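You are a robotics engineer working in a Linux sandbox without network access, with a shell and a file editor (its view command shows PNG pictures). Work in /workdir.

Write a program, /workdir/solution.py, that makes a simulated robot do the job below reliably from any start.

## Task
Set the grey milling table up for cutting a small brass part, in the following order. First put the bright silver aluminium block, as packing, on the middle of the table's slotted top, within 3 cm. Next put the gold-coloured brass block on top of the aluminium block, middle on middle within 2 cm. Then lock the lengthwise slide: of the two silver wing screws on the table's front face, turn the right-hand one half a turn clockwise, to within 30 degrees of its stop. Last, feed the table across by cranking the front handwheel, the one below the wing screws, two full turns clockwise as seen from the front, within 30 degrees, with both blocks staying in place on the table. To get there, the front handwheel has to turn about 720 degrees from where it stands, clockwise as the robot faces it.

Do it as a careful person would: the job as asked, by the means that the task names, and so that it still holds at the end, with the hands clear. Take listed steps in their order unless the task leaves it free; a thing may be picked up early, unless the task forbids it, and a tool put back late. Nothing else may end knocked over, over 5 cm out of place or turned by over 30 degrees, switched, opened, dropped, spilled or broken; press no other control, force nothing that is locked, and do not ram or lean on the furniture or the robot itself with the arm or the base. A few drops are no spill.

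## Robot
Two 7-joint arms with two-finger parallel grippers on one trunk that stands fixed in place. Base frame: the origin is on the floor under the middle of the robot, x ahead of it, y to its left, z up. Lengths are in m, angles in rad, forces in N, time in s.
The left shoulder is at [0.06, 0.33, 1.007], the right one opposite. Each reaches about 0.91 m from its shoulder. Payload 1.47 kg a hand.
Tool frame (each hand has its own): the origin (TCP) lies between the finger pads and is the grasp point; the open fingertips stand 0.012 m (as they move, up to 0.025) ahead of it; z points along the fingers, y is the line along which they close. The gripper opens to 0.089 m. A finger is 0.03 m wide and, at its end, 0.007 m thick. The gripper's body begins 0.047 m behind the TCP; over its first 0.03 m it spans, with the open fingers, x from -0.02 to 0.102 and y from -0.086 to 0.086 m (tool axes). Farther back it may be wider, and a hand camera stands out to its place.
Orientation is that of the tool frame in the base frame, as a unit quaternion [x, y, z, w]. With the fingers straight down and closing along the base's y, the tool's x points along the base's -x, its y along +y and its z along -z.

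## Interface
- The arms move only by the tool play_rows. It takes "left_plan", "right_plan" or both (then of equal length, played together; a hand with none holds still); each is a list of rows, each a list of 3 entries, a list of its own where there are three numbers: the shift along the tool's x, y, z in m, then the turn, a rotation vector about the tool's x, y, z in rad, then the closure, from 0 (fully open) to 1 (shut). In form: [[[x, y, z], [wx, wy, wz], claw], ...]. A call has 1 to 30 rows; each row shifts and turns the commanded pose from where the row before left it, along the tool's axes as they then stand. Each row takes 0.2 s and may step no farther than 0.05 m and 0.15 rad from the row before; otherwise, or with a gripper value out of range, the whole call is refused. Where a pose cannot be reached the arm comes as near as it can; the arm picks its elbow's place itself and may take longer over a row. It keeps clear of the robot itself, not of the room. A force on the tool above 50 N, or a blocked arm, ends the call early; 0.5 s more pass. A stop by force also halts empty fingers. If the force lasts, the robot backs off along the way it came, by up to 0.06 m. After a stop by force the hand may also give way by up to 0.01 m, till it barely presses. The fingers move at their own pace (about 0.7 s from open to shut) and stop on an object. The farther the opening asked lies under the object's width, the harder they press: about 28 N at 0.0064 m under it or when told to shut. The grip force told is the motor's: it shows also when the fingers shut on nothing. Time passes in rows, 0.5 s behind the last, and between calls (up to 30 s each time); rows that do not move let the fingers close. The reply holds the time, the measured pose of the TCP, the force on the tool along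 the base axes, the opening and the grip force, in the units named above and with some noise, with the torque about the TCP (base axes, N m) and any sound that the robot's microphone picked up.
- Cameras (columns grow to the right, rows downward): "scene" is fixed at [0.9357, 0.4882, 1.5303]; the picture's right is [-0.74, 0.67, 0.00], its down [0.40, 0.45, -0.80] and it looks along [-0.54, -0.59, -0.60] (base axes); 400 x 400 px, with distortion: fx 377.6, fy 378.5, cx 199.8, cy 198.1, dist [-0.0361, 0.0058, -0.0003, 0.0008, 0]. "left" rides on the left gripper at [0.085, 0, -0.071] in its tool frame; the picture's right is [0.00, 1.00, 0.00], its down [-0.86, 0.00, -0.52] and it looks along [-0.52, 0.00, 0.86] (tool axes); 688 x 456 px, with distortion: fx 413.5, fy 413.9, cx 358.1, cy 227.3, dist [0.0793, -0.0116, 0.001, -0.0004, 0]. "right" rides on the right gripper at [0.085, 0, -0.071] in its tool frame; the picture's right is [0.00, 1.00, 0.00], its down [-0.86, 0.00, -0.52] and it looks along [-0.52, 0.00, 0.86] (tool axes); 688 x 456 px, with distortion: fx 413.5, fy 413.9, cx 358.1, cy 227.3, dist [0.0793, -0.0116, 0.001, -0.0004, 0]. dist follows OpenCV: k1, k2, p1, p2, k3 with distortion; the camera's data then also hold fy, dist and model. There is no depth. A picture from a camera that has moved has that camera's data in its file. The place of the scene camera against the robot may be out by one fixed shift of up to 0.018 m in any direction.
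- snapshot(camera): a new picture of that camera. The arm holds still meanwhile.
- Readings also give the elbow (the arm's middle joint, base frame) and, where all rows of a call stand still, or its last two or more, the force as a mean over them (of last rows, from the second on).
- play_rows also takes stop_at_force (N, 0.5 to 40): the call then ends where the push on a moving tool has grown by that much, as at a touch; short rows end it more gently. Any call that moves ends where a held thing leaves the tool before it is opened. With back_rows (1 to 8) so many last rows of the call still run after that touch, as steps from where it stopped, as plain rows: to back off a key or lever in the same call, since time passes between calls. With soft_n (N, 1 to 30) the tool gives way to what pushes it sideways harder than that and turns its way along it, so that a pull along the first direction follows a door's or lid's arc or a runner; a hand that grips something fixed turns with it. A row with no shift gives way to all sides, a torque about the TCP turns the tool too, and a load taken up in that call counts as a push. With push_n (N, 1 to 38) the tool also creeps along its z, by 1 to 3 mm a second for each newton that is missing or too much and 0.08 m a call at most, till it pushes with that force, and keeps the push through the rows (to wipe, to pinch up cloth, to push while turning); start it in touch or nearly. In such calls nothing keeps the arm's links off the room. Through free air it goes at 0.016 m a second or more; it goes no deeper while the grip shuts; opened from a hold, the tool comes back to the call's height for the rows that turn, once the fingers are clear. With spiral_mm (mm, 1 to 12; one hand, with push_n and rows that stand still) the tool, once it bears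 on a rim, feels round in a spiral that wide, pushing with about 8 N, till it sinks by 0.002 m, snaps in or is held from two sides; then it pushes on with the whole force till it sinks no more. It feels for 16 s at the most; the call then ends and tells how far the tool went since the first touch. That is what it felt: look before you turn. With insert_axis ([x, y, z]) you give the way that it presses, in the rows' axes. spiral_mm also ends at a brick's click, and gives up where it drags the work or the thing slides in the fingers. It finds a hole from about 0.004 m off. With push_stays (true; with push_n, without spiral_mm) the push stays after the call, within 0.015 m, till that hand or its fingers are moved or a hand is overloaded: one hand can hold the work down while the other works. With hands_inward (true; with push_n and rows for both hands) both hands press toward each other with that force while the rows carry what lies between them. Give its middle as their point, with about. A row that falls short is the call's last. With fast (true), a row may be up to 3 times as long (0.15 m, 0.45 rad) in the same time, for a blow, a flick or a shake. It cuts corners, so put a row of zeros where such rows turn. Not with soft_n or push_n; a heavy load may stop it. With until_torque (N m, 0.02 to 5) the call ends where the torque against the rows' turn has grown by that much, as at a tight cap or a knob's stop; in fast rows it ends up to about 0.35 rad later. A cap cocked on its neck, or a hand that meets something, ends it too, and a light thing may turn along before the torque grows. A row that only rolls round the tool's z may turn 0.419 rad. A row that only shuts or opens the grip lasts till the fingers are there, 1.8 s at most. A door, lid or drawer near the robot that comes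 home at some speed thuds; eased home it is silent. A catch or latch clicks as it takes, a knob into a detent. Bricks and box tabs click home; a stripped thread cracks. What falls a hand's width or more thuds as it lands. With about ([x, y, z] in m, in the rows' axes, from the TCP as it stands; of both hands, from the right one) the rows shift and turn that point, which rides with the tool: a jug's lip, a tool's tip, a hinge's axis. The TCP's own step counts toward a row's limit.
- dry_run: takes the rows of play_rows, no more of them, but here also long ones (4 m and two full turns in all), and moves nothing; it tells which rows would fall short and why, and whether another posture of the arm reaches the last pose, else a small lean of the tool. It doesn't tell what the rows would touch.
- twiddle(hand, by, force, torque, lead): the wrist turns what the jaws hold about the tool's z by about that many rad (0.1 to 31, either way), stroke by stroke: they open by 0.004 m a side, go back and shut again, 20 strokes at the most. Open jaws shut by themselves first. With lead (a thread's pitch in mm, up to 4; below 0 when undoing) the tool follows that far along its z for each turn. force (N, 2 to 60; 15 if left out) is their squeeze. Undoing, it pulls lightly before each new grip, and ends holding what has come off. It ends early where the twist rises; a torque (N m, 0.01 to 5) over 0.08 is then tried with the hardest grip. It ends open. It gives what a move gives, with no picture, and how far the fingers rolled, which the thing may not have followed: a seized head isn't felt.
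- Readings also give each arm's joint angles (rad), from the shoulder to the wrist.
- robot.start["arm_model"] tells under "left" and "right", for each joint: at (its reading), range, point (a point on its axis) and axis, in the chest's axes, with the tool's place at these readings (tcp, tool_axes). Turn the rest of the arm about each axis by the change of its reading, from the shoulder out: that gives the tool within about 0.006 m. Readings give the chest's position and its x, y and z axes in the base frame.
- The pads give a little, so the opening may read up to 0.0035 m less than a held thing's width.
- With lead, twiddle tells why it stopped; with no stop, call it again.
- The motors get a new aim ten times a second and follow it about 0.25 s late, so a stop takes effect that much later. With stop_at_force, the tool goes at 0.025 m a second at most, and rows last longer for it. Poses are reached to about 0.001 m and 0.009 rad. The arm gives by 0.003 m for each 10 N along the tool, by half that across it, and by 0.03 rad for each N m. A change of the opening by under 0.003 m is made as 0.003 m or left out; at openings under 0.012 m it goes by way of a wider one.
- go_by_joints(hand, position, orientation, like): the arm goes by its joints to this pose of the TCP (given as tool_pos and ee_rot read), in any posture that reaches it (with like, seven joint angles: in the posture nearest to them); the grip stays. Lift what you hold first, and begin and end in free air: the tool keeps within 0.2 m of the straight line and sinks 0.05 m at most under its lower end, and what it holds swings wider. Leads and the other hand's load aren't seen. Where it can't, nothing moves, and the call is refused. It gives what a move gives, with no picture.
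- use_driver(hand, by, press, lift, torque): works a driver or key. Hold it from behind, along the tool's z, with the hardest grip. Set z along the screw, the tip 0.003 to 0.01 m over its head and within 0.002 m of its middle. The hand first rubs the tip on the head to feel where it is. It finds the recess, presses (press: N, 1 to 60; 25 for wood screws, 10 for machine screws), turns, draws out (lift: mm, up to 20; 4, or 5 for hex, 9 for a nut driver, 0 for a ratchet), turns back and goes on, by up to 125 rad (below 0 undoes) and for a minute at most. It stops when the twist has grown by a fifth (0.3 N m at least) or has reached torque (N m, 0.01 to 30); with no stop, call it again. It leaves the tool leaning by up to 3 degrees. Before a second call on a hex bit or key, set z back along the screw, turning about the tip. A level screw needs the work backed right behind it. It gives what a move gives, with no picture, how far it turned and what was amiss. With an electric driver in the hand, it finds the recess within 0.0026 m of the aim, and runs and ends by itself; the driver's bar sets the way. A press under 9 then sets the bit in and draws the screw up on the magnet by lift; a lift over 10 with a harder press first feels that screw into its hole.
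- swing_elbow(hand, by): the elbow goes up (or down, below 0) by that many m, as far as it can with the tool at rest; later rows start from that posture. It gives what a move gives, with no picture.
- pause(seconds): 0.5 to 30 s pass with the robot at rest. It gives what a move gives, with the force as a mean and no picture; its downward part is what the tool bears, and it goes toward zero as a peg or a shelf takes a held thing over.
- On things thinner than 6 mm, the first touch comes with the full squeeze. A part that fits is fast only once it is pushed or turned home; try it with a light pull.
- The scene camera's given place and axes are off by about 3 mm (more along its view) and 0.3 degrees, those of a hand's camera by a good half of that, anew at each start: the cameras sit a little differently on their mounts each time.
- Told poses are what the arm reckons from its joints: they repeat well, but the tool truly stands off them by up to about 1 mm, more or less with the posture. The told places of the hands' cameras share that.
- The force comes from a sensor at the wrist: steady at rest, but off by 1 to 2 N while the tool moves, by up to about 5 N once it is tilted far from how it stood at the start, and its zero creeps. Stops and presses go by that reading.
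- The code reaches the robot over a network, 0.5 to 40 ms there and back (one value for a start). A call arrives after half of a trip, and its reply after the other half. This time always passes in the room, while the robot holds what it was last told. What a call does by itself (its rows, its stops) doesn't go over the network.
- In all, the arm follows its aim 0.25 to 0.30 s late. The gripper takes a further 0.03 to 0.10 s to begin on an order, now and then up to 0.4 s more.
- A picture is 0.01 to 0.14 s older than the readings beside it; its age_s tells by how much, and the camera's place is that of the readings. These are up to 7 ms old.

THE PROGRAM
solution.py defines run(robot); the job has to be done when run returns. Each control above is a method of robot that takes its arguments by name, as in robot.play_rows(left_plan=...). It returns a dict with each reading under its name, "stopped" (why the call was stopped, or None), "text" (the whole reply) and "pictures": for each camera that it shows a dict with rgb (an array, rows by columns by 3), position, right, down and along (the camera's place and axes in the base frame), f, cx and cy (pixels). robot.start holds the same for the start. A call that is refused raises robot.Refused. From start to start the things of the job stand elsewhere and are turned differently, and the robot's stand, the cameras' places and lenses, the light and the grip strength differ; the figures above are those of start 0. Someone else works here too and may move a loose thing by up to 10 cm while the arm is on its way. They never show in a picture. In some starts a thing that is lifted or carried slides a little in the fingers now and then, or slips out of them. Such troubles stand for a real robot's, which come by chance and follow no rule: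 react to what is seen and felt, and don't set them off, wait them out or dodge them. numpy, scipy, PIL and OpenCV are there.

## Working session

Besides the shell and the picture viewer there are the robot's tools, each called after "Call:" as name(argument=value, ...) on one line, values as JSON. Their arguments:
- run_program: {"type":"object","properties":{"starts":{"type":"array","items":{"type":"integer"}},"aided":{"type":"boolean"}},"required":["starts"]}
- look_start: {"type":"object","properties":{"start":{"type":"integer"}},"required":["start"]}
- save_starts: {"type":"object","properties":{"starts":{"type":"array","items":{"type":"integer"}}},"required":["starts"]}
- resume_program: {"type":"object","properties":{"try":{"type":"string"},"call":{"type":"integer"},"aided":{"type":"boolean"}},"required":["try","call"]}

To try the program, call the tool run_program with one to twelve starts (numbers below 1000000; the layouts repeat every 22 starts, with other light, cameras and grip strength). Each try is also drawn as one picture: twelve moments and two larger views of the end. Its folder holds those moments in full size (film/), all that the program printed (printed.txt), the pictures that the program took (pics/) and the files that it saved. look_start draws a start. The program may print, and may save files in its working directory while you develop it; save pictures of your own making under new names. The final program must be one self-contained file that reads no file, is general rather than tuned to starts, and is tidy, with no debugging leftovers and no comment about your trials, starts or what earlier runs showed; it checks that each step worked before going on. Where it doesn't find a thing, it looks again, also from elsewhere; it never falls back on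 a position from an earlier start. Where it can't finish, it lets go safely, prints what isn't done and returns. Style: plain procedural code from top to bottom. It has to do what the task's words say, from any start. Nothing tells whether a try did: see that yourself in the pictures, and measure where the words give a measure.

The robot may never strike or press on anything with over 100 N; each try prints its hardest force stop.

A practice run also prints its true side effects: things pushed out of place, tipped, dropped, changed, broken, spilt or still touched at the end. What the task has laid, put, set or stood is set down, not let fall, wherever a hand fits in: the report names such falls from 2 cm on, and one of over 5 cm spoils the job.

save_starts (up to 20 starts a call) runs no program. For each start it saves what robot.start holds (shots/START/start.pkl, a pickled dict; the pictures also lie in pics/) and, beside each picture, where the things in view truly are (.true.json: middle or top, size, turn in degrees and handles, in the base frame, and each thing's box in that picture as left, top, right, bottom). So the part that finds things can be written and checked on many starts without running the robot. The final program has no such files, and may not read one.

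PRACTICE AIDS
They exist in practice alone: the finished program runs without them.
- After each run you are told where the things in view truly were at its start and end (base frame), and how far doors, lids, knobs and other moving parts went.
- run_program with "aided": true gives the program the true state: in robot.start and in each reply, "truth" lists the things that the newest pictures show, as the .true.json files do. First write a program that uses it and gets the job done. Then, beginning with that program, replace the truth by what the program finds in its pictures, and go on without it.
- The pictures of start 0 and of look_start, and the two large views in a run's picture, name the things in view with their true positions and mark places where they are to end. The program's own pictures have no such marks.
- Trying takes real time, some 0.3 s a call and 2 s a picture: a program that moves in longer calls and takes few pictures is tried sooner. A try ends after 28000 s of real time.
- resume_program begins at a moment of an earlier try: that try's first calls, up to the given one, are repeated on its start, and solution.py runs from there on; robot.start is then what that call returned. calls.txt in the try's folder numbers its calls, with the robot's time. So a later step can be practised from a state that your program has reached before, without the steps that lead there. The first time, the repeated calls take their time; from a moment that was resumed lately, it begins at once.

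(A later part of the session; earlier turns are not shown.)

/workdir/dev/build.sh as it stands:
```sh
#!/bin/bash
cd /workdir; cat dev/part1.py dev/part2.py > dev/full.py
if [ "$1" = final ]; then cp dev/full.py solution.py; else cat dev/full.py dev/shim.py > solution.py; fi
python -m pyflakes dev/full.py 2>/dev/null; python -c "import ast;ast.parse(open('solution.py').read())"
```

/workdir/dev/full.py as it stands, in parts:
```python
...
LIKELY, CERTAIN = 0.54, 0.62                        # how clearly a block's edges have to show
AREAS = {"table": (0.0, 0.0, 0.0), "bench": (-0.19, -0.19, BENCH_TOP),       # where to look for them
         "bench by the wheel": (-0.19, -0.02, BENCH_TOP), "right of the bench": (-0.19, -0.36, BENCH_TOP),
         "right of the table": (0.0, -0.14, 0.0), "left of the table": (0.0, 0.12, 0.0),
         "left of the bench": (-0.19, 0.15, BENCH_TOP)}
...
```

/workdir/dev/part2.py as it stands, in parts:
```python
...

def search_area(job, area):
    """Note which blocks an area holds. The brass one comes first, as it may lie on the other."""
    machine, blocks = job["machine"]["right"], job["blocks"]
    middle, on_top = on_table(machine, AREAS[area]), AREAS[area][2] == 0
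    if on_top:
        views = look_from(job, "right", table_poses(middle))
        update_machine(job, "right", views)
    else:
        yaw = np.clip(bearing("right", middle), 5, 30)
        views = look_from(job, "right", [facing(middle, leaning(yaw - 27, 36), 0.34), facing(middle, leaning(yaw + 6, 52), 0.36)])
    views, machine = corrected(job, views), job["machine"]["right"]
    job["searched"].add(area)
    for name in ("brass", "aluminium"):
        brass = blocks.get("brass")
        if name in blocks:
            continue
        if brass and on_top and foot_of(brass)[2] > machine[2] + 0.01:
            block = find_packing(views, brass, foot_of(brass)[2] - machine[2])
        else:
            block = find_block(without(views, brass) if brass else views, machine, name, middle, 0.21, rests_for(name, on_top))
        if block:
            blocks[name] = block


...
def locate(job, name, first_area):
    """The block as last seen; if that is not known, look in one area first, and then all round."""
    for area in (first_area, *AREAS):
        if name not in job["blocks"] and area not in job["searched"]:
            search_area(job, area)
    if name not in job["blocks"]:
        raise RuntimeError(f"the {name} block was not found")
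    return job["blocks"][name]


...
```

Call:
run_program(starts=[20,21,22,23,24], aided=true)

```text
start 20: the program ran to its end; ended at 204 s after 125 calls; force stops 0; side effects: none; picture: runs/019_start20/film.png
truly, at the start (base frame, m): aluminium block middle [0.551, -0.168, 0.895], turned -10.0 degrees; slotted table top top [0.715, 0.047, 1.012], turned -90.0 degrees; brass block middle [0.533, -0.067, 0.892], turned -90.0 degrees; right wing screw middle [0.614, 0.009, 0.981], turned to 0.0 degrees (shut 0.0, open 180.0); front handwheel middle [0.547, 0.061, 0.946], turned to -0.1 degrees (shut 0.0, open 360.0); front handwheel grip middle [0.504, 0.092, 0.934], turned to 0.0 degrees (shut 0.0, open 360.0); left wing screw middle [0.614, 0.1, 0.981], turned to 0.0 degrees (shut 0.0, open 180.0); steel bush middle [0.51, -0.26, 0.895], turned -90.0 degrees; slotted table middle [0.715, 0.039, 0.995], slid to -0.0 (shut -0.095, open 0.115); saddle middle [0.714, 0.056, 0.966], slid to -0.0 (shut -0.025, open 0.075); end handwheel middle [0.715, -0.228, 0.989], turned to 0.0 degrees (shut 0.0, open 360.0); long board middle [0.638, 0.004, 0.897], turned -90.0 degrees
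truly, at the end (base frame, m): aluminium block middle [0.714, 0.045, 1.027], turned 30.0 degrees; slotted table top top [0.715, 0.047, 1.012], turned -90.0 degrees; brass block middle [0.714, 0.046, 1.055], turned -134.0 degrees; right wing screw middle [0.614, 0.009, 0.981], turned to 0.0 degrees (shut 0.0, open 180.0); front handwheel middle [0.547, 0.061, 0.946], turned to -0.1 degrees (shut 0.0, open 360.0); small engine muffler middle [0.515, -0.482, 0.903], turned -118.0 degrees; flange nut middle [0.539, 0.45, 0.89], turned 77.0 degrees; short clamp bolt middle [0.542, 0.466, 0.891], turned 77.0 degrees; nylon offcut middle [0.531, 0.392, 0.881], turned -65.0 degrees; short bolt's clamp plate middle [0.56, 0.482, 0.892], slid to 0.011 (shut 0.0, open 0.066); digital caliper middle [0.561, 0.403, 0.884], turned -156.0 degrees; steel bush middle [0.51, -0.26, 0.895], turned -90.0 degrees; flange nut middle [0.62, 0.348, 0.895], turned -70.0 degrees; long bolt's clamp plate middle [0.63, 0.351, 0.898], slid to 0.0316 (shut 0.0, open 0.076); long clamp bolt middle [0.627, 0.35, 0.896], turned -70.0 degrees; caliper slider middle [0.636, 0.425, 0.889], slid to 0.0 (shut 0.0, open 0.15)
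truly, parts that move: right wing screw turns from 0 (shut) to 180 (open) degrees: 0 at the start, 0 to 0 on the way, 0 at the end; front handwheel turns from 0 (shut) to 360 (open) degrees: -0.1 at the start, -0.1 to -0.1 on the way, -0.1 at the end; front handwheel grip turns from 0 (shut) to 360 (open) degrees: 0 at the start, 0 to 0 on the way, 0 at the end; left wing screw turns from 0 (shut) to 180 (open) degrees: 0 at the start, 0 to 0 on the way, 0 at the end; slotted table slides from -95 (shut) to 115 (open) mm: -0 at the start, -0 to -0 on the way, -0 at the end; saddle slides from -25 (shut) to 75 (open) mm: -0 at the start, -0 to -0 on the way, -0 at the end; end handwheel turns from 0 (shut) to 360 (open) degrees: 0 at the start, 0 to 0 on the way, 0 at the end; short bolt's clamp plate slides from 0 (shut) to 66 (open) mm: 11 at the start, 11 to 11 on the way, 11 at the end
Blocks stacked: aluminium 2 mm off the table's middle, brass 1 mm off the aluminium's.
Blocks stacked: aluminium 2 mm off the table's middle, brass 0 mm off the aluminium's.

start 21: the program ran to its end; ended at 240 s after 120 calls; force stops 0; side effects: none; picture: runs/019_start21/film.png
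truly, at the start (base frame, m): aluminium block middle [0.536, -0.183, 0.895], turned -123.0 degrees; slotted table top top [0.715, -0.003, 1.012], turned -90.0 degrees; brass block middle [0.524, -0.108, 0.892], turned -90.0 degrees; right wing screw middle [0.613, -0.041, 0.981], turned to 0.0 degrees (shut 0.0, open 180.0); front handwheel middle [0.547, 0.011, 0.946], turned to -0.1 degrees (shut 0.0, open 360.0); steel bush middle [0.51, -0.31, 0.895], turned -90.0 degrees; front handwheel grip middle [0.504, 0.042, 0.934], turned to 0.0 degrees (shut 0.0, open 360.0); left wing screw middle [0.614, 0.05, 0.981], turned to 0.0 degrees (shut 0.0, open 180.0); end handwheel middle [0.714, -0.278, 0.989], turned to 0.0 degrees (shut 0.0, open 360.0); long board middle [0.637, -0.046, 0.897], turned -90.0 degrees
truly, at the end (base frame, m): aluminium block middle [0.718, -0.007, 1.032], turned 173.0 degrees; slotted table top top [0.715, -0.003, 1.012], turned -90.0 degrees; brass block middle [0.72, -0.005, 1.077], turned 52.0 degrees; right wing screw middle [0.613, -0.041, 0.981], turned to 0.0 degrees (shut 0.0, open 180.0); front handwheel middle [0.547, 0.011, 0.946], turned to -0.1 degrees (shut 0.0, open 360.0); small engine muffler middle [0.515, -0.532, 0.903], turned -118.0 degrees; flange nut middle [0.539, 0.4, 0.89], turned 77.0 degrees; short clamp bolt middle [0.543, 0.416, 0.891], turned 77.0 degrees; short bolt's clamp plate middle [0.56, 0.431, 0.892], slid to 0.011 (shut 0.0, open 0.066); steel bush middle [0.51, -0.31, 0.895], turned -90.0 degrees; nylon offcut middle [0.531, 0.342, 0.881], turned -65.0 degrees; digital caliper middle [0.561, 0.353, 0.884], turned -156.0 degrees; small plastic bag middle [0.606, 0.541, 0.883]; caliper slider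 middle [0.636, 0.375, 0.889], slid to 0.0 (shut 0.0, open 0.15); small brass washer middle [0.622, 0.493, 0.883], turned -90.0 degrees; large brass washer middle [0.621, 0.494, 0.881], turned -90.0 degrees
truly, parts that move: right wing screw turns from 0 (shut) to 180 (open) degrees: 0 at the start, 0 to 0 on the way, 0 at the end; front handwheel turns from 0 (shut) to 360 (open) degrees: -0.1 at the start, -0.1 to -0.1 on the way, -0.1 at the end; front handwheel grip turns from 0 (shut) to 360 (open) degrees: 0 at the start, 0 to 0 on the way, 0 at the end; left wing screw turns from 0 (shut) to 180 (open) degrees: 0 at the start, 0 to 0 on the way, 0 at the end; end handwheel turns from 0 (shut) to 360 (open) degrees: 0 at the start, 0 to 0 on the way, 0 at the end; short bolt's clamp plate slides from 0 (shut) to 66 (open) mm: 11 at the start, 11 to 11 on the way, 11 at the end; caliper slider slides from 0 (shut) to 150 (open) mm: 0 at the start, 0 to 0 on the way, 0 at the end; slotted table slides from -95 (shut) to 115 (open) mm: -0 at the start, -0 to -0 on the way, -0 at the end
Blocks stacked: aluminium 6 mm off the table's middle, brass 2 mm off the aluminium's.
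Blocks stacked: aluminium 6 mm off the table's middle, brass 2 mm off the aluminium's.

start 22: the program ran to its end; ended at 239 s after 138 calls; force stops 0; side effects: none; picture: runs/019_start22/film.png
truly, at the start (base frame, m): aluminium block middle [0.514, -0.139, 0.895], turned -71.0 degrees; slotted table top top [0.715, 0.047, 1.012], turned -90.0 degrees; brass block middle [0.491, -0.071, 0.892], turned -90.0 degrees; right wing screw middle [0.614, 0.009, 0.981], turned to 0.0 degrees (shut 0.0, open 180.0); front handwheel middle [0.547, 0.061, 0.946], turned to -0.1 degrees (shut 0.0, open 360.0); front handwheel grip middle [0.504, 0.092, 0.934], turned to 0.0 degrees (shut 0.0, open 360.0); left wing screw middle [0.614, 0.1, 0.981], turned to 0.0 degrees (shut 0.0, open 180.0); steel bush middle [0.51, -0.26, 0.895], turned -90.0 degrees; slotted table middle [0.715, 0.039, 0.995], slid to -0.0 (shut -0.095, open 0.115)
truly, at the end (base frame, m): aluminium block middle [0.715, 0.048, 1.027], turned -60.0 degrees; slotted table top top [0.715, 0.047, 1.012], turned -90.0 degrees; brass block middle [0.715, 0.047, 1.055], turned -35.0 degrees; right wing screw middle [0.614, 0.009, 0.981], turned to 0.0 degrees (shut 0.0, open 180.0); front handwheel middle [0.547, 0.061, 0.946], turned to -0.1 degrees (shut 0.0, open 360.0); small engine muffler middle [0.515, -0.482, 0.903], turned -118.0 degrees; flange nut middle [0.539, 0.45, 0.89], turned 77.0 degrees; short clamp bolt middle [0.543, 0.466, 0.891], turned 77.0 degrees; nylon offcut middle [0.531, 0.392, 0.881], turned -65.0 degrees; short bolt's clamp plate middle [0.56, 0.481, 0.892], slid to 0.011 (shut 0.0, open 0.066); digital caliper middle [0.561, 0.403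, 0.884], turned -156.0 degrees; steel bush middle [0.51, -0.26, 0.895], turned -90.0 degrees; caliper zero key middle [0.629, 0.432, 0.896], slid to -0.0 (shut 0.0, open 0.001); flange nut middle [0.62, 0.348, 0.895], turned -70.0 degrees; long bolt's clamp plate middle [0.63, 0.351, 0.898], slid to 0.0316 (shut 0.0, open 0.076); long clamp bolt middle [0.627, 0.35, 0.896], turned -70.0 degrees
truly, parts that move: right wing screw turns from 0 (shut) to 180 (open) degrees: 0 at the start, 0 to 0 on the way, 0 at the end; front handwheel turns from 0 (shut) to 360 (open) degrees: -0.1 at the start, -0.1 to -0.1 on the way, -0.1 at the end; front handwheel grip turns from 0 (shut) to 360 (open) degrees: 0 at the start, 0 to 0 on the way, 0 at the end; left wing screw turns from 0 (shut) to 180 (open) degrees: 0 at the start, 0 to 0 on the way, 0 at the end; slotted table slides from -95 (shut) to 115 (open) mm: -0 at the start, -0 to -0 on the way, -0 at the end; short bolt's clamp plate slides from 0 (shut) to 66 (open) mm: 11 at the start, 11 to 11 on the way, 11 at the end; caliper zero key slides from 0 (shut) to 1 (open) mm: -0 at the start, -0 to -0 on the way, -0 at the end; long bolt's clamp plate slides from 0 (shut) to 76 (open) mm: 31.5 at the start, 31.5 to 31.6 on the way, 31.6 at the end
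Blocks stacked: aluminium 1 mm off the table's middle, brass 1 mm off the aluminium's.
Blocks stacked: aluminium 1 mm off the table's middle, brass 1 mm off the aluminium's.

start 23: the program ran to its end; ended at 180 s after 113 calls; force stops 0; side effects: none; picture: runs/019_start23/film.png
truly, at the start (base frame, m): aluminium block middle [0.512, -0.165, 0.895], turned 113.0 degrees; slotted table top top [0.715, 0.047, 1.012], turned -90.0 degrees; brass block middle [0.494, -0.051, 0.892], turned -90.0 degrees; right wing screw middle [0.614, 0.009, 0.981], turned to 0.0 degrees (shut 0.0, open 180.0); front handwheel middle [0.547, 0.061, 0.946], turned to -0.1 degrees (shut 0.0, open 360.0); steel bush middle [0.51, -0.26, 0.895], turned -90.0 degrees; front handwheel grip middle [0.504, 0.092, 0.934], turned to 0.0 degrees (shut 0.0, open 360.0); left wing screw middle [0.614, 0.1, 0.981], turned to 0.0 degrees (shut 0.0, open 180.0); end handwheel middle [0.714, -0.228, 0.989], turned to 0.0 degrees (shut 0.0, open 360.0); long board middle [0.638, 0.004, 0.897], turned -90.0 degrees; slotted table middle [0.715, 0.039, 0.995], slid to -0.0 (shut -0.095, open 0.115)
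truly, at the end (base frame, m): aluminium block middle [0.714, 0.047, 1.027], turned 120.0 degrees; slotted table top top [0.715, 0.047, 1.012], turned -90.0 degrees; brass block middle [0.715, 0.045, 1.055], turned -125.0 degrees; right wing screw middle [0.614, 0.009, 0.981], turned to 0.0 degrees (shut 0.0, open 180.0); front handwheel middle [0.547, 0.061, 0.946], turned to -0.1 degrees (shut 0.0, open 360.0); small engine muffler middle [0.515, -0.482, 0.903], turned -118.0 degrees; flange nut middle [0.539, 0.45, 0.89], turned 77.0 degrees; short clamp bolt middle [0.543, 0.466, 0.891], turned 77.0 degrees; nylon offcut middle [0.531, 0.392, 0.881], turned -65.0 degrees; short bolt's clamp plate middle [0.56, 0.481, 0.892], slid to 0.011 (shut 0.0, open 0.066); digital caliper middle [0.561, 0.403, 0.884], turned -156.0 degrees; steel bush middle [0.51, -0.26, 0.895], turned -90.0 degrees; flange nut middle [0.62, 0.348, 0.895], turned -70.0 degrees; long bolt's clamp plate middle [0.63, 0.351, 0.898], slid to 0.0317 (shut 0.0, open 0.076); long clamp bolt middle [0.627, 0.35, 0.896], turned -70.0 degrees; caliper slider middle [0.636, 0.425, 0.889], slid to 0.0 (shut 0.0, open 0.15)
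truly, parts that move: right wing screw turns from 0 (shut) to 180 (open) degrees: 0 at the start, 0 to 0 on the way, 0 at the end; front handwheel turns from 0 (shut) to 360 (open) degrees: -0.1 at the start, -0.1 to -0.1 on the way, -0.1 at the end; front handwheel grip turns from 0 (shut) to 360 (open) degrees: 0 at the start, 0 to 0 on the way, 0 at the end; left wing screw turns from 0 (shut) to 180 (open) degrees: 0 at the start, 0 to 0 on the way, 0 at the end; end handwheel turns from 0 (shut) to 360 (open) degrees: 0 at the start, 0 to 0 on the way, 0 at the end; slotted table slides from -95 (shut) to 115 (open) mm: -0 at the start, -0 to -0 on the way, -0 at the end; short bolt's clamp plate slides from 0 (shut) to 66 (open) mm: 11 at the start, 11 to 11 on the way, 11 at the end; long bolt's clamp plate slides from 0 (shut) to 76 (open) mm: 31.5 at the start, 31.5 to 31.7 on the way, 31.7 at the end
Blocks stacked: aluminium 0 mm off the table's middle, brass 2 mm off the aluminium's.
Blocks stacked: aluminium 1 mm off the table's middle, brass 2 mm off the aluminium's.

start 24: the program ran to its end; ended at 220 s after 137 calls; force stops 0; side effects: alu block was dropped, not set down; brass block was dropped, not set down; picture: runs/019_start24/film.png
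truly, at the start (base frame, m): aluminium block middle [0.498, -0.114, 0.895], turned 104.0 degrees; slotted table top top [0.715, 0.097, 1.012], turned -90.0 degrees; brass block middle [0.49, -0.004, 0.892], turned -90.0 degrees; right wing screw middle [0.614, 0.059, 0.981], turned to 0.0 degrees (shut 0.0, open 180.0); front handwheel middle [0.547, 0.111, 0.946], turned to -0.1 degrees (shut 0.0, open 360.0); front handwheel grip middle [0.504, 0.142, 0.934], turned to 0.0 degrees (shut 0.0, open 360.0); steel bush middle [0.51, -0.21, 0.895], turned -90.0 degrees; left wing screw middle [0.614, 0.15, 0.981], turned to 0.0 degrees (shut 0.0, open 180.0); end handwheel middle [0.715, -0.178, 0.989], turned to 0.0 degrees (shut 0.0, open 360.0); long board middle [0.638, 0.054, 0.897], turned -90.0 degrees; slotted table middle [0.715, 0.089, 0.995], slid to -0.0 (shut -0.095, open 0.115); end handwheel grip middle [0.732, -0.221, 0.962], turned to -0.0 degrees (shut 0.0, open 360.0)
truly, at the end (base frame, m): aluminium block middle [0.716, 0.095, 1.027], turned 33.0 degrees; slotted table top top [0.715, 0.097, 1.012], turned -90.0 degrees; brass block middle [0.716, 0.096, 1.055], turned -32.0 degrees; right wing screw middle [0.614, 0.059, 0.981], turned to 0.0 degrees (shut 0.0, open 180.0); front handwheel middle [0.547, 0.111, 0.946], turned to -0.1 degrees (shut 0.0, open 360.0); small engine muffler middle [0.515, -0.432, 0.903], turned -118.0 degrees; nylon offcut middle [0.531, 0.442, 0.881], turned -65.0 degrees; flange nut middle [0.539, 0.5, 0.89], turned 77.0 degrees; short clamp bolt middle [0.543, 0.516, 0.891], turned 77.0 degrees; digital caliper middle [0.561, 0.453, 0.884], turned -156.0 degrees; short bolt's clamp plate middle [0.56,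 0.531, 0.892], slid to 0.011 (shut 0.0, open 0.066); flange nut middle [0.62, 0.398, 0.895], turned -70.0 degrees; long bolt's clamp plate middle [0.63, 0.401, 0.898], slid to 0.0316 (shut 0.0, open 0.076); long clamp bolt middle [0.627, 0.4, 0.896], turned -70.0 degrees; front handwheel grip middle [0.504, 0.142, 0.934], turned to 0.0 degrees (shut 0.0, open 360.0); caliper slider middle [0.636, 0.475, 0.889], slid to 0.0 (shut 0.0, open 0.15)
truly, parts that move: right wing screw turns from 0 (shut) to 180 (open) degrees: 0 at the start, 0 to 0 on the way, 0 at the end; front handwheel turns from 0 (shut) to 360 (open) degrees: -0.1 at the start, -0.1 to -0.1 on the way, -0.1 at the end; front handwheel grip turns from 0 (shut) to 360 (open) degrees: 0 at the start, 0 to 0 on the way, 0 at the end; left wing screw turns from 0 (shut) to 180 (open) degrees: 0 at the start, 0 to 0 on the way, 0 at the end; end handwheel turns from 0 (shut) to 360 (open) degrees: 0 at the start, 0 to 0 on the way, 0 at the end; slotted table slides from -95 (shut) to 115 (open) mm: -0 at the start, -0 to -0 on the way, -0 at the end; end handwheel grip turns from 0 (shut) to 360 (open) degrees: -0 at the start, -0 to -0 on the way, -0 at the end; short bolt's clamp plate slides from 0 (shut) to 66 (open) mm: 11 at the start, 11 to 11 on the way, 11 at the end
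Blocks stacked: aluminium 1 mm off the table's middle, brass 1 mm off the aluminium's.
Blocks stacked: aluminium 1 mm off the table's middle, brass 1 mm off the aluminium's.
```

```bash
cd /workdir && python dev/sum.py 019; for s in 20 21 24; do echo == $s; grep -E '\*\*|find_block|pick_up|SCEN' runs/019_start$s/log.txt | cut -c1-150; done
```

```text
019_start20 q6min 0.5 Fb.70 Fa.73 Ha.75 F- F- Fb.71 Fa.75 Ha.79 F- Fa.78 Fb.69 Hb.78 <77 heard: thud> F- Fa.78 Fb.76 Hb.81 Ra.74 Fb.70 Pa.89 Fb.70 Pa.88
019_start21 q6min 0.4 Fb.70 Fa.76 Ha.82 <27 heard: thud> F- F- Fb.69 Fa.76 Ha.82 F- Fa.76 Fb.69 Hb.77 Ra.77 Fb.73 Fa.62 Hb.64 Ra.78 Fb.71 Pa.75 Fb.72 Pa.76
019_start22 q6min 0.4 Fb.75 Fa.85 Ha.83 F- Fa.82 Ha.83 F- Fa.80 Fb.76 Hb.80 Ra.37(!38) F- Fa.79 Fb.75 H- F- Fa.80 Fb.76 Hb.80 Ra.80 Fb.69 Pa.90 Fb.69 Pa.90
019_start23 q6min 0.5 Fb.71 Fa.79 Ha.81 F- Fa.83 Ha.84 F- Fa.78 Fb.72 Hb.76 Fb.77 Fa.79 Hb.73 Ra.78 Fb.72 Pa.80 Fb.73 Pa.81
019_start24 q6min 0.4 Fb.74 Fa.84 Ha.81 <27 heard: thud> F- Fa.55(!252) H- F- F- Fb.76 Fa.81 Ha.82 F- Fa.80 Fb.75 Hb.81 <89 heard: thud> F- Fa.79 Fb.77 Hb.81 Ra.77 Fb.73 Pa.88 Fb.72 Pa.90
== 20
SCENARIO [0.37, 0.128, 1.236] [('a', 'lift', 0.04), ('b', 'lift', 0.15)]
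  > find_block ['brass'] brass [0.5323, -0.0677, 0.893] yaw 0 h 0.025 sc 0.70 TRUE e[-0.7, -0.7, 1.0] tilt 0 (0.6s)
  > find_block ['aluminium'] aluminium [0.5508, -0.1681, 0.8955] yaw 80 h 0.03 sc 0.73 TRUE e[-0.2, -0.1, 0.5] tilt 0 (0.6s)
  > pick_up  {'yaw': '-10.18', 'width': '0.06', 'shift': '0.0', 'opening': '0.082', 'origin': '[0.5505, -0.1681, 0.8805]'} (0.4s)
  ** DROP at [ 0.5459 -0.1681  0.954 ]
  > find_block ['brass'] None (0.4s)
  > find_block ['aluminium'] None (1.8s)
  > find_block ['brass'] brass [0.5323, -0.0677, 0.893] yaw 1 h 0.025 sc 0.71 TRUE e[-0.7, -0.7, 1.0] tilt 0 (0.6s)
  > find_block ['aluminium'] aluminium [0.5525, -0.1699, 0.8955] yaw 78 h 0.03 sc 0.75 TRUE e[-0.5, 0.1, 0.5] tilt 0 (0.7s)
  > pick_up  {'yaw': '-11.488', 'width': '0.06', 'shift': '0.0', 'opening': '0.082', 'origin': '[0.5522, -0.1702, 0.8805]'} (0.3s)
  > find_block ['brass'] None (0.4s)
  > find_block ['aluminium'] aluminium [0.7137, 0.0451, 1.0274] yaw 120 h 0.03 sc 0.78 TRUE e[-0.3, 0.1, 0.4] tilt 0 (0.9s)
  > find_block ['brass'] brass [0.5327, -0.0672, 0.8929] yaw 0 h 0.025 sc 0.69 TRUE e[-0.3, -0.2, 0.9] tilt 0 (0.8s)
  > pick_up  {'yaw': '0.156', 'width': '0.025', 'shift': '0.0', 'opening': '0.047', 'origin': '[0.5324, -0.0672, 0.8804]'} (0.4s)
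  ** DROP at [ 0.5266 -0.0679  1.0653]
  > find_block ['brass'] None (0.5s)
  > find_block ['aluminium'] aluminium [0.7136, 0.0449, 1.0275] yaw 120 h 0.03 sc 0.78 TRUE e[-0.4, -0.1, 0.5] tilt 0 (0.8s)
  > find_block ['brass'] brass [0.542, -0.1505, 0.893] yaw 158 h 0.025 sc 0.76 TRUE e[0.0, -0.5, 1.0] tilt 90 (0.8s)
  > pick_up  {'yaw': '-22.4', 'width': '0.025', 'shift': '0.0', 'opening': '0.047', 'origin': '[0.542, -0.1503, 0.8805]'} (0.4s)
  > find_block ['brass'] brass [0.7143, 0.0455, 1.0549] yaw 56 h 0.025 sc 0.70 TRUE e[0.3, -0.5, -0.1] tilt 90 (0.7s)
  > find_block ['brass'] brass [0.7144, 0.0451, 1.0551] yaw 55 h 0.025 sc 0.70 TRUE e[0.4, -0.9, 0.1] tilt 90 (0.7s)
== 21
SCENARIO [0.294, 0.127, 1.269] [('a', 'lift', 0.17), ('b', 'off', [0.0, 0.017, 0])]
  > find_block ['brass'] brass [0.5229, -0.1076, 0.8906] yaw 0 h 0.025 sc 0.70 TRUE e[-1.1, 0.4, -1.4] tilt 0 (0.7s)
  > find_block ['aluminium'] aluminium [0.5357, -0.1822, 0.8931] yaw 148 h 0.03 sc 0.76 TRUE e[-0.3, 0.8, -1.9] tilt 0 (0.7s)
  > pick_up  {'yaw': '-32.232', 'width': '0.04', 'shift': '0.0', 'opening': '0.062', 'origin': '[0.5352, -0.1824, 0.8781]'} (0.3s)
  ** DROP at [ 0.5311 -0.1804  1.0822]
  > find_block ['brass'] None (6.5s)
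  > find_block ['aluminium'] None (0.1s)
  > find_block ['brass'] brass [0.5229, -0.1077, 0.8906] yaw 1 h 0.025 sc 0.69 TRUE e[-1.1, 0.3, -1.4] tilt 0 (0.8s)
  > find_block ['aluminium'] aluminium [0.531, -0.2006, 0.8981] yaw 6 h 0.04 sc 0.76 TRUE e[-1.0, 0.4, -1.9] tilt 90 (1.5s)
  > pick_up  {'yaw': '6.62', 'width': '0.03', 'shift': '0.0', 'opening': '0.052', 'origin': '[0.531, -0.2014, 0.8781]'} (0.3s)
  > find_block ['brass'] None (6.6s)
  > find_block ['aluminium'] aluminium [0.7122, -0.0008, 1.0308] yaw 26 h 0.04 sc 0.76 TRUE e[-0.8, 0.2, -1.2] tilt 90 (1.2s)
  > find_block ['brass'] brass [0.5232, -0.1081, 0.8913] yaw 1 h 0.025 sc 0.69 TRUE e[-0.8, -0.1, -0.7] tilt 0 (0.6s)
  ** OFF ('b', 'off', [0.0, 0.017, 0])
  > pick_up  {'yaw': '0.012', 'width': '0.025', 'shift': '0.0', 'opening': '0.047', 'origin': '[0.523, -0.1081, 0.8788]'} (0.3s)
  > find_block ['brass'] brass [0.7161, 0.0539, 1.0358] yaw 90 h 0.05 sc 0.73 TRUE e[0.1, 0.9, -1.2] tilt 90 (6.7s)
  > find_block ['aluminium'] aluminium [0.7203, -0.0058, 1.0308] yaw 20 h 0.04 sc 0.62 TRUE e[2.3, 1.2, -1.2] tilt 90 (1.3s)
  > pick_up  {'yaw': '1.944', 'width': '0.025', 'shift': '0.0', 'opening': '0.047', 'origin': '[0.7153, 0.0534, 1.0108]'} (0.4s)
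  > find_block ['brass'] brass [0.7188, -0.005, 1.0756] yaw 52 h 0.05 sc 0.71 TRUE e[-1.2, -0.0, -1.4] tilt 90 (6.3s)
  > find_block ['brass'] brass [0.7188, -0.0047, 1.0754] yaw 52 h 0.05 sc 0.72 TRUE e[-1.2, 0.3, -1.6] tilt 90 (6.2s)
== 24
SCENARIO [0.341, 0.193, 1.225] [('a', 'way', 0.35), ('b', 'way', 0.4)]
  > find_block ['brass'] brass [0.4901, -0.0038, 0.8901] yaw -0 h 0.025 sc 0.74 TRUE e[0.1, 0.2, -1.9] tilt 0 (0.7s)
  > find_block ['aluminium'] aluminium [0.4978, -0.1138, 0.8926] yaw 14 h 0.03 sc 0.84 TRUE e[-0.2, 0.2, -2.4] tilt 0 (0.8s)
  > pick_up  {'yaw': '13.812', 'width': '0.04', 'shift': '0.0', 'opening': '0.062', 'origin': '[0.4983, -0.1143, 0.8776]'} (0.3s)
  ** DROP at [ 0.5695 -0.0413  1.0783]
  > find_block ['brass'] None (0.5s)
  > find_block ['aluminium'] aluminium [0.6333, 0.1129, 1.0246] yaw 126 h 0.03 sc 0.55 TRUE e[133.3, 251.9, 129.6] tilt 0 (2.5s)
  > pick_up  None (0.3s)
  > find_block ['brass'] None (0.5s)
  > find_block ['aluminium'] None (2.0s)
  > find_block ['brass'] brass [0.4901, -0.0039, 0.89] yaw -0 h 0.025 sc 0.76 TRUE e[0.1, 0.1, -2.0] tilt 0 (0.8s)
  > find_block ['aluminium'] aluminium [0.5006, -0.1393, 0.8925] yaw 110 h 0.03 sc 0.81 TRUE e[0.6, -0.3, -2.5] tilt 0 (0.8s)
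  > pick_up  {'yaw': '18.332', 'width': '0.06', 'shift': '0.0', 'opening': '0.082', 'origin': '[0.5006, -0.1393, 0.8775]'} (0.4s)
  > find_block ['brass'] None (0.4s)
  > find_block ['aluminium'] aluminium [0.7151, 0.0958, 1.0247] yaw 123 h 0.03 sc 0.80 TRUE e[-0.9, 0.8, -2.3] tilt 0 (0.6s)
  > find_block ['brass'] brass [0.4897, -0.0039, 0.8902] yaw 0 h 0.025 sc 0.75 TRUE e[-0.3, 0.1, -1.8] tilt 0 (0.8s)
  > pick_up  {'yaw': '0.156', 'width': '0.025', 'shift': '-0.008', 'opening': '0.047', 'origin': '[0.4899, -0.0039, 0.8777]'} (0.4s)
  ** DROP at [ 0.5444 -0.0062  1.11  ]
  > find_block ['brass'] None (0.5s)
  > find_block ['aluminium'] aluminium [0.7151, 0.0958, 1.0247] yaw 123 h 0.03 sc 0.79 TRUE e[-0.9, 0.8, -2.3] tilt 0 (0.8s)
  > find_block ['brass'] brass [0.5515, 0.0061, 0.8902] yaw 57 h 0.025 sc 0.77 TRUE e[-0.5, 0.1, -1.8] tilt 0 (0.9s)
  > pick_up  {'yaw': '57.9', 'width': '0.025', 'shift': '0.0', 'opening': '0.047', 'origin': '[0.552, 0.0063, 0.8777]'} (0.3s)
  > find_block ['brass'] brass [0.7159, 0.0964, 1.0521] yaw 58 h 0.025 sc 0.73 TRUE e[-0.1, 0.4, -2.9] tilt 0 (0.7s)
  > find_block ['brass'] brass [0.716, 0.0962, 1.0521] yaw 59 h 0.025 sc 0.72 TRUE e[-0.0, 0.2, -2.9] tilt 0 (0.8s)
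```

View /workdir/runs/019_start21/film.png

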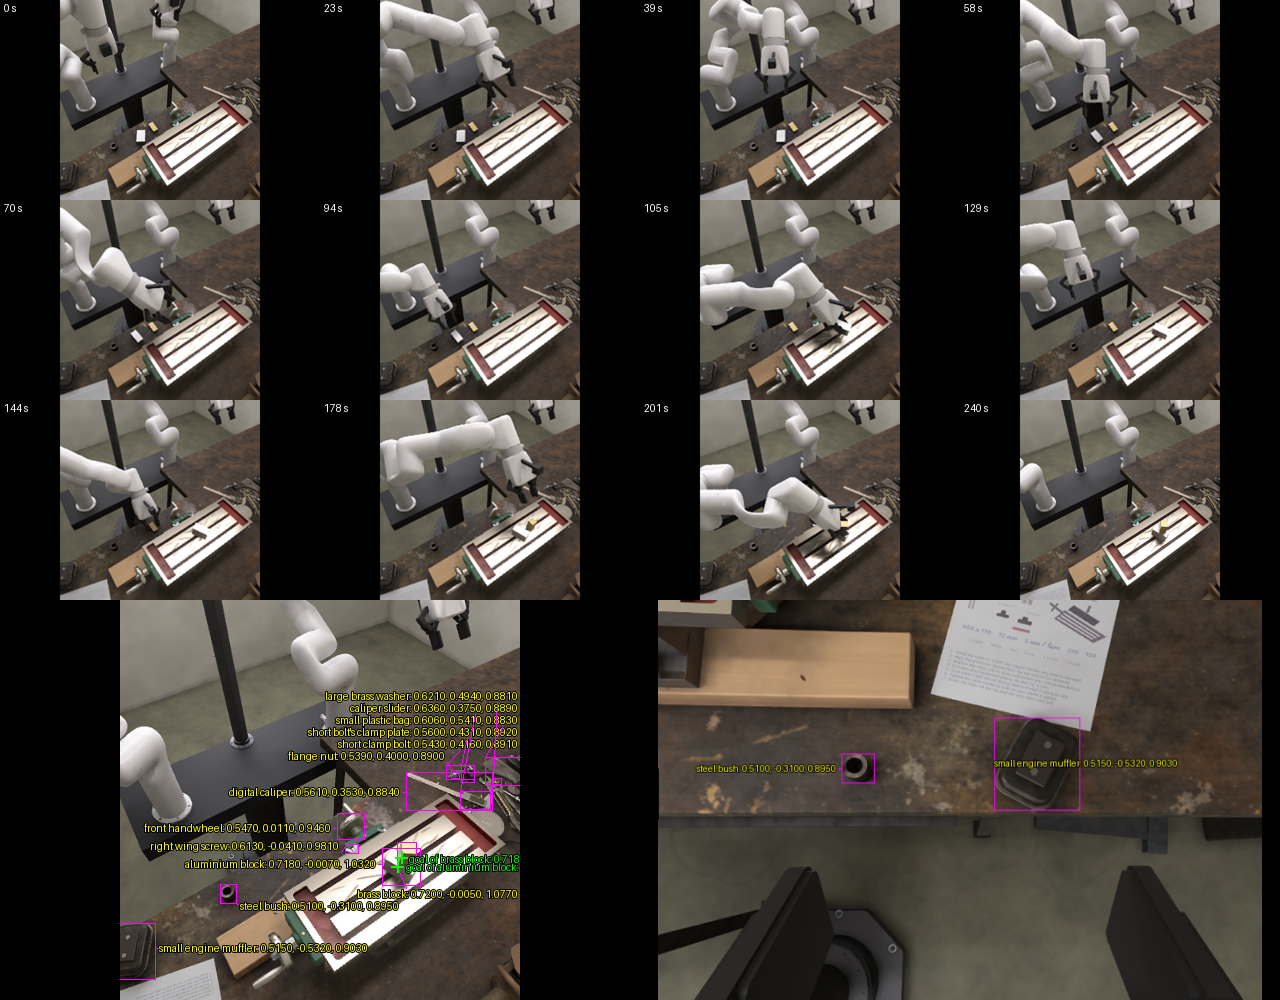

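```bash
cd /workdir/dev && python - <<'E'
p=open('part2.py').read()
p=p.replace('''        brass = blocks.get("brass")
        if name in blocks:
            continue
''','''        brass = blocks.get("brass")
        if score_of(job, name) > CERTAIN:
            continue
''')
p=p.replace('''        if block:
            blocks[name] = block
''','''        if block and block["score"] > score_of(job, name):
            blocks[name] = block
''')
p=p.replace('''def search_area(job, area):''','''def score_of(job, name):
    return job["blocks"][name]["score"] if name in job["blocks"] else 0.0


def search_area(job, area):''')
p=p.replace('''    """The block as last seen; if that is not known, look in one area first, and then all round."""
    for area in (first_area, *AREAS):
        if name not in job["blocks"] and area not in job["searched"]:
''','''    """The block as last seen; if that is not known, look in one area first, and then all round.
    A faint match counts only once both the table and the bench have been searched."""
    for area in (first_area, *AREAS):
        if score_of(job, name) < (CERTAIN if area in ("table", "bench") else LIKELY) and area not in job["searched"]:
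''')
open('part2.py','w').write(p)
E
./build.sh; grep -n "def search_area" -A32 part2.py
```

```text
195:def search_area(job, area):
196-    """Note which blocks an area holds. The brass one comes first, as it may lie on the other."""
197-    machine, blocks = job["machine"]["right"], job["blocks"]
198-    middle, on_top = on_table(machine, AREAS[area]), AREAS[area][2] == 0
199-    if on_top:
200-        views = look_from(job, "right", table_poses(middle))
201-        update_machine(job, "right", views)
202-    else:
203-        yaw = np.clip(bearing("right", middle), 5, 30)
204-        views = look_from(job, "right", [facing(middle, leaning(yaw - 27, 36), 0.34), facing(middle, leaning(yaw + 6, 52), 0.36)])
205-    views, machine = corrected(job, views), job["machine"]["right"]
206-    job["searched"].add(area)
207-    for name in ("brass", "aluminium"):
208-        brass = blocks.get("brass")
209-        if score_of(job, name) > CERTAIN:
210-            continue
211-        if brass and on_top and foot_of(brass)[2] > machine[2] + 0.01:
212-            block = find_packing(views, brass, foot_of(brass)[2] - machine[2])
213-        else:
214-            block = find_block(without(views, brass) if brass else views, machine, name, middle, 0.21, rests_for(name, on_top))
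215-        if block and block["score"] > score_of(job, name):
216-            blocks[name] = block
217-
218-
219-def forget_blocks(job):
220-    job["blocks"].clear()
221-    job["searched"].clear()
222-
223-
224-def locate(job, name, first_area):
225-    """The block as last seen; if that is not known, look in one area first, and then all round.
226-    A faint match counts only once both the table and the bench have been searched."""
227-    for area in (first_area, *AREAS):
```

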